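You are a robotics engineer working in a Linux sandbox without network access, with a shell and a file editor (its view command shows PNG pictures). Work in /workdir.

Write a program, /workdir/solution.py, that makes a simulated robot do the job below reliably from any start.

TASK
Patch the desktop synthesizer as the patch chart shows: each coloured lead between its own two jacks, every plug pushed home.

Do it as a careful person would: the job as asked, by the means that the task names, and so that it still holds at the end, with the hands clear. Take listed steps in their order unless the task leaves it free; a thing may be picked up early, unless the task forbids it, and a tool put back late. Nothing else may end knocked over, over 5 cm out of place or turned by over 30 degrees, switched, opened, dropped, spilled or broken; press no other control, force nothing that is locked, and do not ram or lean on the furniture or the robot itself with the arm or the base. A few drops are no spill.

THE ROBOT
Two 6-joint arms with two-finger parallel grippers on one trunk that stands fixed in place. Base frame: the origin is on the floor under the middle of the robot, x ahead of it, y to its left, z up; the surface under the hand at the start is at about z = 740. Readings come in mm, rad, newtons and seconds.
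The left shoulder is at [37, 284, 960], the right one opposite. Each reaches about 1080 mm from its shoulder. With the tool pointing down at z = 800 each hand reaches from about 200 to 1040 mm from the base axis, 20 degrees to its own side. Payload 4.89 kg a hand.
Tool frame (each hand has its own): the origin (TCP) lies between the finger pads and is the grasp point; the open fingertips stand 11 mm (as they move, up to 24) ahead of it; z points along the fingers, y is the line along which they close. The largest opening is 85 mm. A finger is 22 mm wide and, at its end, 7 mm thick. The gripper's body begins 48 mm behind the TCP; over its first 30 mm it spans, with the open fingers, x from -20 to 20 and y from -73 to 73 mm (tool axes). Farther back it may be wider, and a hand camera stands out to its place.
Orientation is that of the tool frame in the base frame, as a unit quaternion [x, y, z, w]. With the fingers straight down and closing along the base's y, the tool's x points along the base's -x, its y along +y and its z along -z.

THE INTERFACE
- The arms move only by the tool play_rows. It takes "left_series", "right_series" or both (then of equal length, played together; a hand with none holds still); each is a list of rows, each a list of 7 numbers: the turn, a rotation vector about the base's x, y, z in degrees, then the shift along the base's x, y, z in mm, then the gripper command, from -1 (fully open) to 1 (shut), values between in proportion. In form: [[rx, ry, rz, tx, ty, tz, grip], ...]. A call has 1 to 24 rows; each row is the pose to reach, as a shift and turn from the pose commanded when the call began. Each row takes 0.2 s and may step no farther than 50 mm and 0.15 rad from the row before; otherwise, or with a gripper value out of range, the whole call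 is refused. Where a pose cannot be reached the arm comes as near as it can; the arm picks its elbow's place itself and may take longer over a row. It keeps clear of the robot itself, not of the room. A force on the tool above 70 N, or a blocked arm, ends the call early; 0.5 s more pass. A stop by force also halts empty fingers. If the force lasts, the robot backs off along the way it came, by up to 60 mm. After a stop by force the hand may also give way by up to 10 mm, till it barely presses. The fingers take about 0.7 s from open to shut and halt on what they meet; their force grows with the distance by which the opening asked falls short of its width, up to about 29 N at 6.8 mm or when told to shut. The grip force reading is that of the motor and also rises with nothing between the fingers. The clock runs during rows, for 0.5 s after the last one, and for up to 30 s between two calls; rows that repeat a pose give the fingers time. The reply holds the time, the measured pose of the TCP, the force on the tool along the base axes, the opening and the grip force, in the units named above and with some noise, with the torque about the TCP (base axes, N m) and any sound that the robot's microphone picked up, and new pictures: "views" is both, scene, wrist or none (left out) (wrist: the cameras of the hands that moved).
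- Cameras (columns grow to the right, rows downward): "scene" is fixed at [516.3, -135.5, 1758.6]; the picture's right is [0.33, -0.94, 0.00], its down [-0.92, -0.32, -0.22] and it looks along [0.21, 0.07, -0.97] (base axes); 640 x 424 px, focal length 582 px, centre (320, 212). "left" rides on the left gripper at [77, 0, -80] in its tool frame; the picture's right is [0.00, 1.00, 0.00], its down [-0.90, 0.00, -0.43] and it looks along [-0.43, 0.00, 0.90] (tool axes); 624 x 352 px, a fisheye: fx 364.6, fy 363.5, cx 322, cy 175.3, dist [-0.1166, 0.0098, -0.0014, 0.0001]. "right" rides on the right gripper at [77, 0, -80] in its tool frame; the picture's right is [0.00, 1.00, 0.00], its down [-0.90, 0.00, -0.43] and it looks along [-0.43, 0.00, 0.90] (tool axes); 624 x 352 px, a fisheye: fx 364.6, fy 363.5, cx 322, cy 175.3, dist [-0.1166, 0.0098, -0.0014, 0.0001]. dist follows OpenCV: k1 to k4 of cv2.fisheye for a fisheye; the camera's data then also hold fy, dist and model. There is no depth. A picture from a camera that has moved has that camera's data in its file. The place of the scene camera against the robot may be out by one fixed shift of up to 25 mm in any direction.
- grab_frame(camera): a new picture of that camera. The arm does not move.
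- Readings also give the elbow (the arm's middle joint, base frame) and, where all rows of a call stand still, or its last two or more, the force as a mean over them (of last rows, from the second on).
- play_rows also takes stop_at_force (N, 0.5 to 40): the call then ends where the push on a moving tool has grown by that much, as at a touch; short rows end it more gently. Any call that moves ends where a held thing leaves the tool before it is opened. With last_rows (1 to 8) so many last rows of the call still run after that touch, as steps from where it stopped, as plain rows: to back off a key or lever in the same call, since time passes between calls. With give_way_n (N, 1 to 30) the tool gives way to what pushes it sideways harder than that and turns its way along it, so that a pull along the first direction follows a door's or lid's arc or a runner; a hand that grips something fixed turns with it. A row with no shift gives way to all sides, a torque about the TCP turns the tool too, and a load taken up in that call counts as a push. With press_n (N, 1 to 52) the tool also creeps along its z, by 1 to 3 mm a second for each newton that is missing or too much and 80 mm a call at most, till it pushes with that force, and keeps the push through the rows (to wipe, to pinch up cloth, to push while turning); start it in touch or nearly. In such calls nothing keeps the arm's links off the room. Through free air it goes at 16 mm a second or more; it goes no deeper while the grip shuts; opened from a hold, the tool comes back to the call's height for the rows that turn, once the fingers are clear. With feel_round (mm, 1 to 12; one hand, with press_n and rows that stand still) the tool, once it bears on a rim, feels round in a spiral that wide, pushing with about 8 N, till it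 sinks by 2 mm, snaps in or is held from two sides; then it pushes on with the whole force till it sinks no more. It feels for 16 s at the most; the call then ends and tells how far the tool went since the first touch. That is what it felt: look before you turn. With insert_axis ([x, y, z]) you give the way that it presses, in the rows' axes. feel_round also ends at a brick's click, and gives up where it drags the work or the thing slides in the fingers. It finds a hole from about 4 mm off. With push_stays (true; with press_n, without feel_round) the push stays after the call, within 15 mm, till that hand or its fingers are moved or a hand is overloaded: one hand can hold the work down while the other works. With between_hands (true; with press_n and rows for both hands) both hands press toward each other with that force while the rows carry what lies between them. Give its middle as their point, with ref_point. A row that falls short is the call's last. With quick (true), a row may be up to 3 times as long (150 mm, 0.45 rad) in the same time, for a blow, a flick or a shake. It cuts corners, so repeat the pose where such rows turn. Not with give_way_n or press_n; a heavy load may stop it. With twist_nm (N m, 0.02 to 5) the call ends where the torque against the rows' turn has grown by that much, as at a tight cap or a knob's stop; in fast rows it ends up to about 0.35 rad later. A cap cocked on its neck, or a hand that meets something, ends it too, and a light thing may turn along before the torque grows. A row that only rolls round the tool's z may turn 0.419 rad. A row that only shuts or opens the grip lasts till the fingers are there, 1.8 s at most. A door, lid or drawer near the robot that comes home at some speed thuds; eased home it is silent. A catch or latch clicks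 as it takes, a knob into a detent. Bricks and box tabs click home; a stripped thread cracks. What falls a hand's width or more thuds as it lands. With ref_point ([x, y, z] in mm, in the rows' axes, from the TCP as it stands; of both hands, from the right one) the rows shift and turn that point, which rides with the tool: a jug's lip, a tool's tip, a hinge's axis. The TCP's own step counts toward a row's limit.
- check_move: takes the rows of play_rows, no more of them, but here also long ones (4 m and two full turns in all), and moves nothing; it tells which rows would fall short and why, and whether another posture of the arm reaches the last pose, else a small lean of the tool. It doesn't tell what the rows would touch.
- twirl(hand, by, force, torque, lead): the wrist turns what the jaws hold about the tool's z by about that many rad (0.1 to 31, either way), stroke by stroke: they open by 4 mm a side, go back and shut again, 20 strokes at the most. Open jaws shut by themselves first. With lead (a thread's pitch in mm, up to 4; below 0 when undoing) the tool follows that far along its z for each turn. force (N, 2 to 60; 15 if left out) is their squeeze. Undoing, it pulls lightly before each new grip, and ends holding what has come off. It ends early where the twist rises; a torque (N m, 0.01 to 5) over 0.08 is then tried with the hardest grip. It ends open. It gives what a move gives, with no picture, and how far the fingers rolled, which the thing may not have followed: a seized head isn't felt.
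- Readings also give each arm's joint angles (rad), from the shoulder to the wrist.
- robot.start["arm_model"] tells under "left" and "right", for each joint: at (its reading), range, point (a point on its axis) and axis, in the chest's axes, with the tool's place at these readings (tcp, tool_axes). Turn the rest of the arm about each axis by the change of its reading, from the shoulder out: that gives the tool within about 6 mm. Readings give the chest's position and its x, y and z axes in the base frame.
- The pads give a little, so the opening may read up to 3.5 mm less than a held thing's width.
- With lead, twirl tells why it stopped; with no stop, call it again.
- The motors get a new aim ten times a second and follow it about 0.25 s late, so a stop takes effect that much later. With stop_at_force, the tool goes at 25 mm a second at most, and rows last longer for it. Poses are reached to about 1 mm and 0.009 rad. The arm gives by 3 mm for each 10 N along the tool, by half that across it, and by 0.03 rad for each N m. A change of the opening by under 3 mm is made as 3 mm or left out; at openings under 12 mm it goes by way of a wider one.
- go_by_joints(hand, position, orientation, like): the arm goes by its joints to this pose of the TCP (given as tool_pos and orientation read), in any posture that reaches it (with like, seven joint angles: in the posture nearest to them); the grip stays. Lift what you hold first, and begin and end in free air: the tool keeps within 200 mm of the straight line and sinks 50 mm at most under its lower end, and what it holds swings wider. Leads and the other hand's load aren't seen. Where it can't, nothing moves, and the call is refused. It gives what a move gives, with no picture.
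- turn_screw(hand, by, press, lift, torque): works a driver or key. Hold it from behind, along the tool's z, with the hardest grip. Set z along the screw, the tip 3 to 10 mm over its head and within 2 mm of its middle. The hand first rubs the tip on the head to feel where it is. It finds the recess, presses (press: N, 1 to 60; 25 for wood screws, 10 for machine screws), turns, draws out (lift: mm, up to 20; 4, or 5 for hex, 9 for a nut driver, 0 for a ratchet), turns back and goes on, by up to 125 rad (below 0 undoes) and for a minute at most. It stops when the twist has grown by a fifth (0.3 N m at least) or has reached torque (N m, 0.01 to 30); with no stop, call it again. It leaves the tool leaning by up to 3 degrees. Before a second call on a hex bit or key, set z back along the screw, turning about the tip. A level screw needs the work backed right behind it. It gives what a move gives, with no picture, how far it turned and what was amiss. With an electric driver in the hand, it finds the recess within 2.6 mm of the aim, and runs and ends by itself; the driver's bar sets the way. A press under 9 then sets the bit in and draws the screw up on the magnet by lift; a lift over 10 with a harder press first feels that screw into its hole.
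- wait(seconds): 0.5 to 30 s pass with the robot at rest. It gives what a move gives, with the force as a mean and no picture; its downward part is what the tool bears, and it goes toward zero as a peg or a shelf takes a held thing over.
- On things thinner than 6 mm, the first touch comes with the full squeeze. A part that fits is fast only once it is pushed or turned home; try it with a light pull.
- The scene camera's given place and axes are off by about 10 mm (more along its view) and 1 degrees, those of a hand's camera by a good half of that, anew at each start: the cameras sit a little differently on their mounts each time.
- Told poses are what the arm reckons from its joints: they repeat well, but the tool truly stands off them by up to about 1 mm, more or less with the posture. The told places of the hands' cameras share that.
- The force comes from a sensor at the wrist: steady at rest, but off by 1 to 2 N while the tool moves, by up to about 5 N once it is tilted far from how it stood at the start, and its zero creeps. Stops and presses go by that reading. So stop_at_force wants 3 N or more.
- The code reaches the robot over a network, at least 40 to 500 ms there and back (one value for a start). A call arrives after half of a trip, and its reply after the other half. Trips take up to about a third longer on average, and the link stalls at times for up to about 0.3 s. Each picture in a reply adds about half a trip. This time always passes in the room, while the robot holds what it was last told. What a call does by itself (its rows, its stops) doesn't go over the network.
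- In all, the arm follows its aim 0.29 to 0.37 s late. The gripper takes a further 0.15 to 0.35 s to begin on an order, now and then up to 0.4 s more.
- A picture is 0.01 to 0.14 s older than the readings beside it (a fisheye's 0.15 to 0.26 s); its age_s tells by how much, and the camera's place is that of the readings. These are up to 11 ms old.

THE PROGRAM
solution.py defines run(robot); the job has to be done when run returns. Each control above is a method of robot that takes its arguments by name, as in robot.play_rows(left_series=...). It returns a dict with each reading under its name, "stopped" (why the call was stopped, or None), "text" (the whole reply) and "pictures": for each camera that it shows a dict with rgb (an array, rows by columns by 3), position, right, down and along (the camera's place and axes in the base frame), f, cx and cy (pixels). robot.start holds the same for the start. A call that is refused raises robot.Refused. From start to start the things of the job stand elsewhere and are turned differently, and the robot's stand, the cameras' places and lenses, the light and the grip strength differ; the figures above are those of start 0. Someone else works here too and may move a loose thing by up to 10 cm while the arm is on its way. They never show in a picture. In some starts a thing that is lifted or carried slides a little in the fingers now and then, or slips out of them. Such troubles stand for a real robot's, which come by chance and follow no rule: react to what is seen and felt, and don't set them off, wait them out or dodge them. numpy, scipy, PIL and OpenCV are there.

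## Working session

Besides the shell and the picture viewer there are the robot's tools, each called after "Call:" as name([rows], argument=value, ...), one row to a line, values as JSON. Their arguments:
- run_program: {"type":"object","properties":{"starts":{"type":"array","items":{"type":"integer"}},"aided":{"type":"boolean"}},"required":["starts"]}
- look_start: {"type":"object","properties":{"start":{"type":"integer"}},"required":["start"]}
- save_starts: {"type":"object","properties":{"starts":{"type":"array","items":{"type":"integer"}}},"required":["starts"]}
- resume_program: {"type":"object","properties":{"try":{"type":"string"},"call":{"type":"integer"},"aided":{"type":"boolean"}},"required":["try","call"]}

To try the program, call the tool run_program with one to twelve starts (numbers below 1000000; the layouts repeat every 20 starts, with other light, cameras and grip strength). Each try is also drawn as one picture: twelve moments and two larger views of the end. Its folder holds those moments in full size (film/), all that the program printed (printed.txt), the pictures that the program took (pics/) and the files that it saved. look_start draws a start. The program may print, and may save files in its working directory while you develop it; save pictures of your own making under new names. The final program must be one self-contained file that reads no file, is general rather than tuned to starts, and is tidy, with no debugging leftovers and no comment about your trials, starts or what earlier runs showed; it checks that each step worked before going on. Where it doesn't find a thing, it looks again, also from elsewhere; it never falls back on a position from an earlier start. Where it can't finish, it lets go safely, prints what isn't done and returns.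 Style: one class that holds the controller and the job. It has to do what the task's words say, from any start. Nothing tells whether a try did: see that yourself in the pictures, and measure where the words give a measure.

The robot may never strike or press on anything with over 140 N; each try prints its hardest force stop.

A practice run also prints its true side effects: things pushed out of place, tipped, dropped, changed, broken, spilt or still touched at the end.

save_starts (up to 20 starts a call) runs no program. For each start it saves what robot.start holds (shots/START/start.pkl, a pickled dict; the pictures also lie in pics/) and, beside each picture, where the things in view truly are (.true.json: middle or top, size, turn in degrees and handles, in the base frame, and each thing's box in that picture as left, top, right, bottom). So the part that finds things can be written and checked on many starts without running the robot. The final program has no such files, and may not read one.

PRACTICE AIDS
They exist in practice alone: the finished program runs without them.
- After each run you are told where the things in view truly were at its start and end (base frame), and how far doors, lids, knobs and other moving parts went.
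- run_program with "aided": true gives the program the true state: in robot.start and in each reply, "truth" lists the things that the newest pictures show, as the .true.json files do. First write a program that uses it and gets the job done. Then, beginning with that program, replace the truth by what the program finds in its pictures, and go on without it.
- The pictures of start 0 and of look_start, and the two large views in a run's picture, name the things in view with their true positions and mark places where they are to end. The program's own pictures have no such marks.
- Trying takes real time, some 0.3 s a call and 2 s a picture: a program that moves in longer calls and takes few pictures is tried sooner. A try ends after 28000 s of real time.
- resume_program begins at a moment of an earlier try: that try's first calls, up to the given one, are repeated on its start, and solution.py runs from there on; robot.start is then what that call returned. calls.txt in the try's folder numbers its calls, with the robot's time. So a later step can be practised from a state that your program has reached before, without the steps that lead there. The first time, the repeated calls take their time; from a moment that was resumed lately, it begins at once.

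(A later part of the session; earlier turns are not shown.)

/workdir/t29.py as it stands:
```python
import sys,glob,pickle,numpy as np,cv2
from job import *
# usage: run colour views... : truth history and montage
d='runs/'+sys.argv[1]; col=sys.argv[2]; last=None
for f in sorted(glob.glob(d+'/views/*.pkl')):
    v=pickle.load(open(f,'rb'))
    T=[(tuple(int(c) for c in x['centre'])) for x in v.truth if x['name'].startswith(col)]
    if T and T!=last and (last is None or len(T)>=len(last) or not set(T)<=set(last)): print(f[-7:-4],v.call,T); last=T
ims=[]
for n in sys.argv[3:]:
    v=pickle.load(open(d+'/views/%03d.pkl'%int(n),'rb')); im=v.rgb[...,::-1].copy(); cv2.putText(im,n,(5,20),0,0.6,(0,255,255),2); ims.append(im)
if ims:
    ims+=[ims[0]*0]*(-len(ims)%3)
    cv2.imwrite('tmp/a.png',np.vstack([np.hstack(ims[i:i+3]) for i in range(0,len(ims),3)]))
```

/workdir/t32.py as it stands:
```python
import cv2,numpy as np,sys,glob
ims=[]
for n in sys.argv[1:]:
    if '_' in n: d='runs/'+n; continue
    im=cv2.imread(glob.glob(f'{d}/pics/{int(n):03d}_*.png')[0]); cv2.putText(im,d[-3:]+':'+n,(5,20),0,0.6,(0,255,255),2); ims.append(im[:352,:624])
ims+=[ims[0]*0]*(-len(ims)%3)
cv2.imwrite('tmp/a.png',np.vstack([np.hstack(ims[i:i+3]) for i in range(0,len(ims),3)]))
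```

View /workdir/tmp/a.png

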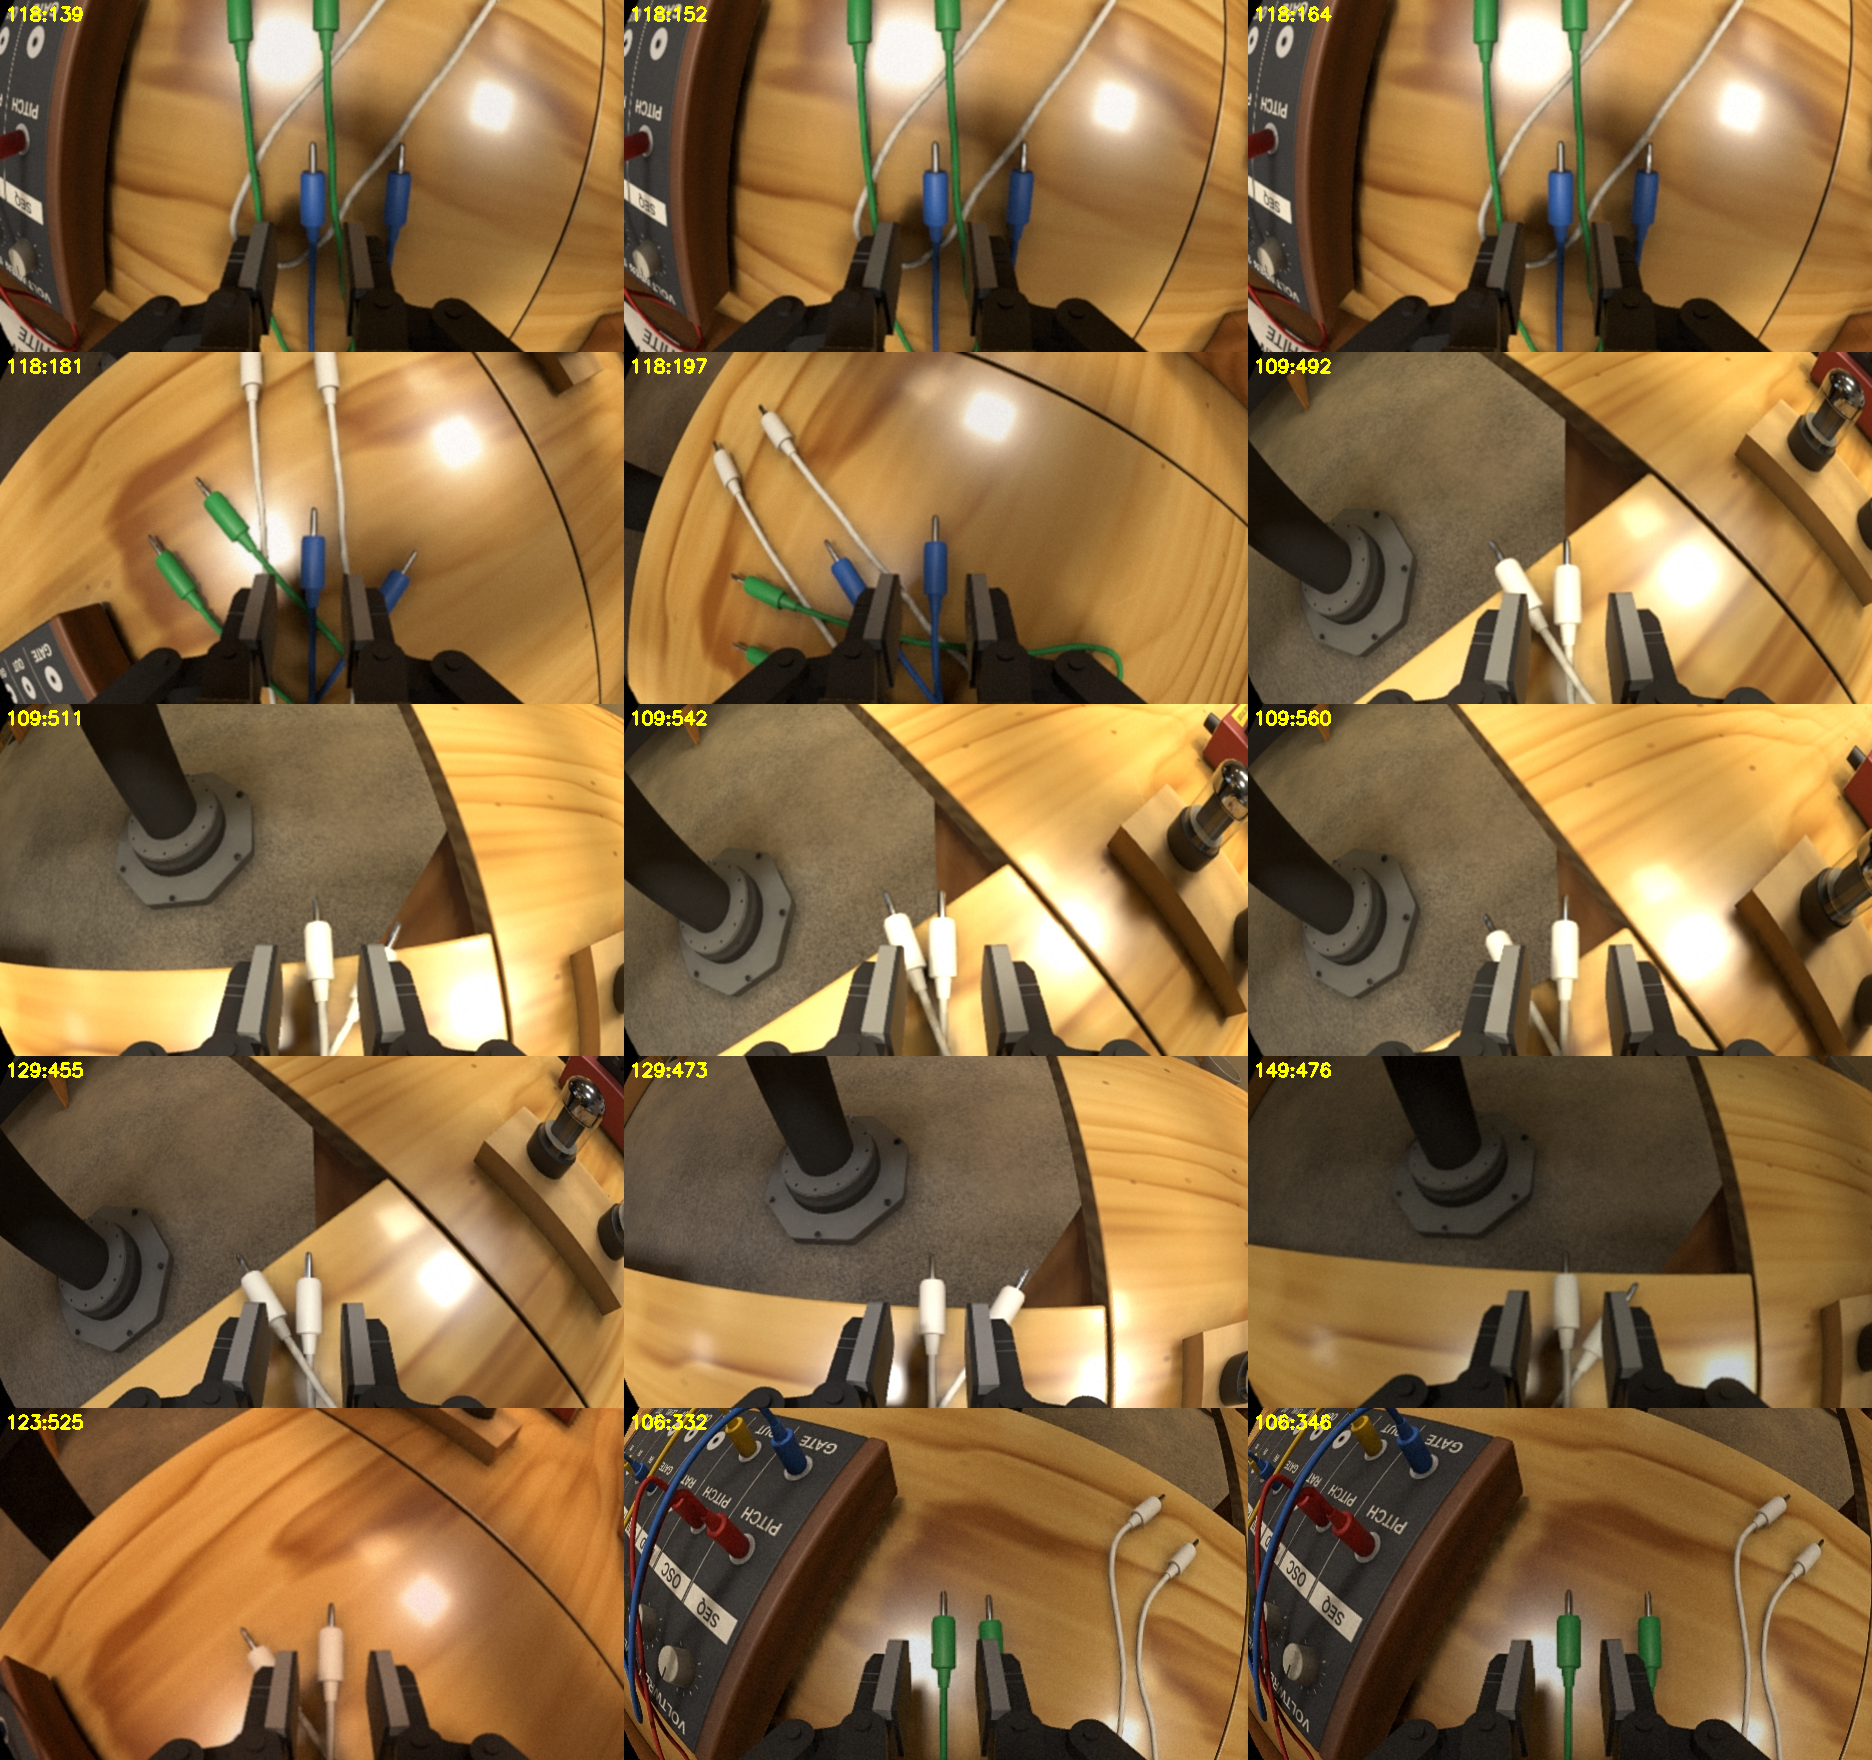

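```bash
cd /workdir && grep -v "candidate\|both ways\|  press" runs/026_start89/notes.txt | sed -n 1,60p | cut -c1-200; python3 t29.py 026_start89 white 30 31 32 39 40 41 | head -20; python3 t29.py 026_start89 blue 30 31 32 39 40 41| head
```

```text
[2|6|v1] relocated [778.85   1.22 790.    -3.46] [782.12   4.46 790.    -3.51] 14
[5|17|v4] calibrated left [ 2.39  0.64  1.46 -0.77  0.66 -0.3 ] [786.62  10.11 790.45  -3.2 ] True
[6|21|v5] chart [902.58   0.86   0.12] {'red': [0, 2], 'blue': [1, 6], 'yellow': [3, 8], 'green': [9, 10], 'white': [7, 11]}
[8|29|v6] relocated [786.62  10.11 790.45  -3.2 ] [788.48  10.19 790.45  -3.79] 14
[11|39|v9] calibrated right [ 2.06 -1.59  2.75  0.17 -0.62 -0.31] [786.33   9.55 789.05  -3.49] True
[18|68|v15] surveyed {'red': [array([ 604., -191.,  746.]), array([ 599., -152.,  746.])], 'blue': [array([626., 290., 746.]), array([612., 328., 746.])], 'yellow': [array([ 599., -256.,  746.]), arra
[18|68|v15] ==== advance red
[24|96|v20] examined red mid [ 603.8 -190.9  745.9] head 186 el 0.0 sc 0.84 [0.84 0.81] free z 744.8 el 0.8 sc 0.92 || red along -0.8 side 0.2 z -0.1 tilt 90
[24|96|v20] grasp right slant 45 depth 5 side_z 0.00 cost -7.2
[25|99|v21] last look red mid [ 603.5 -190.9  745.9] head 186 el 0.0 sc 0.87 [0.84 0.81 0.91] free z 744.8 el 0.9 sc 0.93 || red along -0.5 side 0.2 z -0.1 tilt 90
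[27|103|v21] down [ 0.29 -0.66  0.04] [-0.17  0.03  0.03]
[28|106|v21] closed 11.50 hold [ 4.9  0.  33.4] 45.1 hold [ 4.9  0.  33.2] 45.0
[29|108|v21] draw 169.40 34
[31|117|v21] place [738.67 -32.62 794.95] 240 bare 1.00 rating 0.89 cost 19.04
[31|117|v21]     route 0.00 (0, 0)
[39|154|v21] insert red (1, 0) yaw -3.49
[39|154|v21]     route 0.00 (0, 0)
[41|163|v21]     held truth red true-est [ 1.63 -0.17 -0.84] tilt 5 yaw 82.00 est tilt 0.3 open 11.50
[41|163|v22] registered [0 1 2 3 4 5 7] [0.   0.55 0.14] [ 0.09  0.04 -0.1  -0.06 -0.13  0.3   0.   -0.21  0.2   0.11 -0.08  0.    0.09 -0.08  0.    0.11  0.07]
[49|177|v22]   felt [-1.36 -1.92]
[65|201|v22]   seat z 800.00 tilt 1
[66|204|v22]   pushed 13.77 True
[68|205|v22]   seat z 800.00 tilt 1
[73|222|v22] ==== advance red
[80|251|v27] examined red mid [744.5 -17.5 795. ] head 222 el 0.0 sc 0.83 [0.84 0.8 ] free z 796.6 el 1.5 sc 0.89 || red along -1.5 side -0.1 z -1.0 tilt 90
[80|251|v27] grasp left slant 45 depth 5 side_z 0.00 cost -4.8
[82|258|v28] last look red mid [744.2 -17.5 795. ] head 223 el 0.0 sc 0.86 [0.86 0.77 0.89] free z 796.7 el 1.9 sc 0.91 || red along -1.4 side -0.4 z -1.0 tilt 90
[84|262|v28] down [-0.16 -0.05 -0.11] [-0.28  0.4   0.46]
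[85|264|v28] closed 11.50 hold [ 4.9 -0.  33. ] 45.0 hold [ 4.9  0.  33.2] 45.0
[86|267|v28] swing [0. 0. 0.]
[87|270|v28]     route 0.00 (0, 0)
[91|283|v28] insert red (0, 0) yaw -3.49
[91|283|v28]     route 0.00 (0, 0)
[93|294|v28]     held truth red true-est [-0.08 -0.88 -0.36] tilt 1 yaw 66.00 est tilt 0.2 open 11.50
[93|294|v29] registered [0 1 3 4 5] [0.62 0.05 1.38] [-0.79  0.59  0.17  0.62  0.34 -0.2  -0.42 -0.37 -0.02 -0.76  0.12  0.01  0.69]
[101|307|v29]   felt [0.43 0.23]
[115|328|v29]   seat z 800.00 tilt 1
[116|330|v29]   pushed 13.88 True
[118|332|v29]   seat z 800.00 tilt 0
[123|349|v29] ==== advance blue
[130|375|v36] examined blue mid [612.6 329.1 745.9] head 199 el 0.0 sc 0.80 [0.82 0.76] free z 746.8 el 1.6 sc 0.81 || blu along -1.1 side -1.2 z -0.1 tilt 90
[130|375|v36] grasp left slant 50 depth 5 side_z 0.00 cost -7.8
[131|379|v37] last look blue mid [612.6 328.9 745.9] head 199 el 0.0 sc 0.83 [0.81 0.76 0.85] free z 746.8 el 1.7 sc 0.83 || blu along -1.1 side -0.9 z -0.1 tilt 90
[133|383|v37] down [-0.32 -0.04  0.25] [ 0.43 -0.26 -0.4 ]
[134|385|v37] closed 11.50 hold [ 2.7  0.  33.5] 50.1 hold [ 3.2  0.  33.5] 50.0
[135|387|v37] place [617.63 200.18 745.9 ] 210 bare 1.00 rating 0.89 cost 18.15
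[135|387|v37]     route 0.00 (0, 0)
[143|425|v37] insert blue (3, 0) yaw -3.49
[143|425|v37]     route 0.00 (50, 0)
[147|445|v37]     held truth blu true-est [-0.55 -0.45  0.22] tilt 3 yaw 86.00 est tilt 0.0 open 11.50
[147|445|v38] registered [ 3  4  5  6  7  8  9 10 11] [0.35 0.17 1.2 ] [-0.45  1.13 -0.39  0.41  0.21  0.81 -0.14  0.22  0.47 -0.   -0.26 -0.41  0.22 -0.52 -0.52 -0.59 -0.11 -1.11  0.07  0.03  0.6 ]
[155|459|v38]   felt [0.14 0.03]
[167|477|v38]   seat z 800.00 tilt 2
[168|479|v38]   pushed 14.11 True
[170|481|v38]   seat z 800.00 tilt 1
[175|497|v38] ==== advance blue
[182|525|v45] examined blue mid [619.5 132.8 749.5] head 183 el -17.5 sc 0.77 [0.73 0.78] || blu along -1.8 side -0.6 z 0.9 tilt 74
[182|525|v45] grasp left slant 50 depth 8 side_z 0.00 cost -9.2
[184|533|v46] last look blue mid [619.4 132.8 749.4] head 183 el -17.6 sc 0.79 [0.72 0.78 0.82] || blu along -1.7 side -0.6 z 0.8 tilt 74
[186|537|v46] down [ 0.06 -0.42 -0.36] [ 0.11 -0.28  0.2 ]
001 2 [(819, 348, 743), (704, 380, 746), (700, 340, 746)]
038 147 [(686, 193, 781), (726, 203, 756), (580, 318, 746)]
039 176 [(691, 192, 772), (728, 202, 751), (581, 319, 746)]
047 192 [(808, 178, 806), (747, 187, 749), (742, 224, 747)]
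048 220 [(820, 182, 790), (773, 199, 746), (742, 225, 746)]
055 260 [(820, 182, 790), (774, 199, 746), (742, 225, 746)]
068 331 [(785, 199, 789), (785, 223, 746), (679, 303, 748)]
069 356 [(786, 200, 789), (785, 223, 746), (680, 304, 748)]
075 374 [(789, 201, 790), (785, 223, 746), (685, 302, 748)]
082 422 [(810, 104, 833), (774, 159, 798), (724, 13, 845)]
083 451 [(816, 108, 824), (773, 157, 798), (726, 13, 800)]
098 482 [(818, 107, 822), (772, 154, 797), (726, 13, 800)]
116 516 [(816, 108, 821), (770, 152, 797), (726, 13, 800)]
129 554 [(808, 111, 835), (777, 161, 798), (723, 13, 846)]
130 581 [(816, 111, 824), (776, 160, 798), (726, 13, 800)]
147 612 [(817, 113, 821), (776, 158, 797), (726, 13, 800)]
156 641 [(803, 118, 833), (775, 164, 798), (723, 13, 846)]
157 668 [(809, 120, 822), (775, 163, 798), (726, 13, 800)]
173 707 [(710, 152, 807), (754, 255, 747), (722, 12, 846)]
174 735 [(708, 154, 800), (754, 256, 747), (726, 13, 800)]
001 2 [(728, 345, 743), (610, 327, 746), (623, 289, 746)]
038 147 [(751, 114, 835), (774, 10, 845), (616, 135, 748)]
039 176 [(757, 116, 817), (774, 10, 800), (616, 132, 748)]
047 192 [(804, 112, 833), (774, 10, 800), (731, 138, 844)]
048 220 [(811, 112, 820), (774, 10, 800), (734, 139, 800)]
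062 307 [(811, 112, 820), (774, 10, 800), (733, 139, 800)]
068 331 [(811, 112, 819), (774, 10, 800), (733, 139, 800)]
082 422 [(771, 133, 821), (774, 10, 800), (733, 139, 800)]
083 451 [(771, 132, 820), (774, 10, 800), (734, 139, 800)]
098 482 [(771, 130, 815), (774, 10, 800), (734, 139, 800)]
```

View /workdir/tmp/a.png

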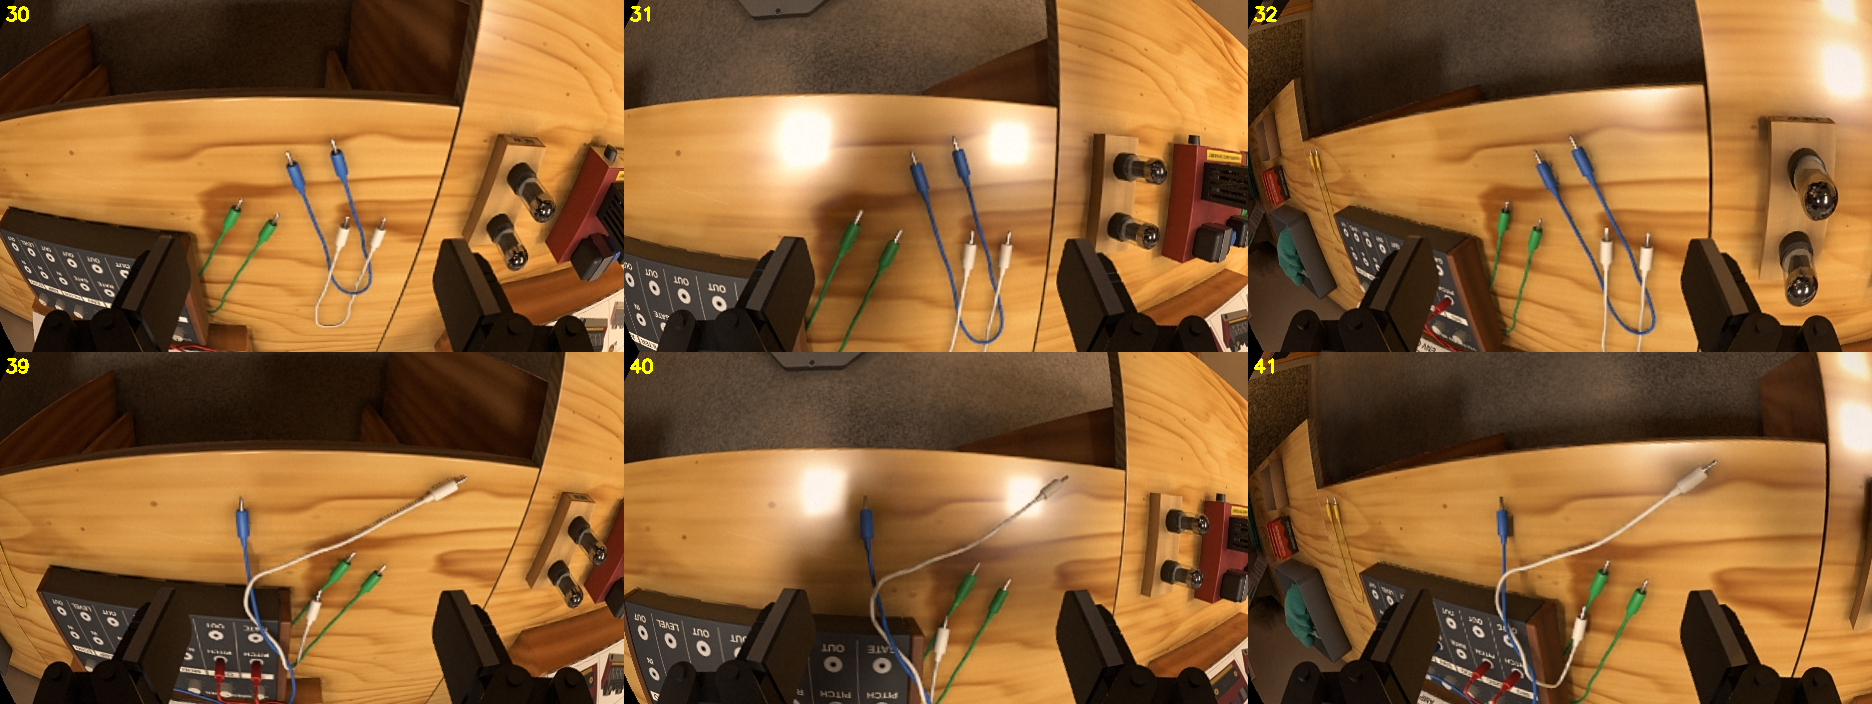

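```bash
cd /workdir && for r in 031_start109 032_start129 032_start149; do ls runs/$r/pics/*.png | xargs -n1 basename | awk '{n=substr($0,1,3)+0; if(n>135&&n<300) printf "%s ", $0}'; echo; done
```

```text
143_left.png 144_left.png 146_left.png 147_left.png 148_left.png 149_left.png 169_left.png 198_left.png 199_left.png 200_left.png 201_left.png 202_left.png 203_left.png 205_left.png 206_left.png 208_left.png 234_left.png 258_left.png 259_left.png 260_left.png 261_left.png 263_left.png 265_left.png 275_left.png 
139_left.png 141_left.png 142_left.png 143_left.png 144_left.png 145_left.png 165_left.png 191_left.png 192_left.png 193_left.png 194_left.png 195_left.png 200_right.png 203_left.png 204_left.png 206_left.png 207_left.png 208_left.png 210_left.png 223_left.png 224_left.png 225_left.png 226_left.png 228_left.png 229_left.png 230_left.png 232_left.png 243_left.png 272_right.png 273_right.png 274_right.png 275_right.png 276_right.png 277_right.png 286_right.png 
138_left.png 139_left.png 140_left.png 141_left.png 143_left.png 144_left.png 145_left.png 146_left.png 165_left.png 191_left.png 192_left.png 193_left.png 194_left.png 195_left.png 198_left.png 208_left.png 241_right.png 244_left.png 245_left.png 246_left.png 247_left.png 248_left.png 250_left.png 251_left.png 253_left.png 262_left.png 288_right.png 289_right.png 290_right.png 291_right.png 292_right.png 293_right.png 
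```

```bash
cd /workdir && python3 t32.py 031_start109 149 198 199 258 259 260 032_start129 145 191 192 203 206 224 032_start149 146 191 192
```

```text
(no output)
```

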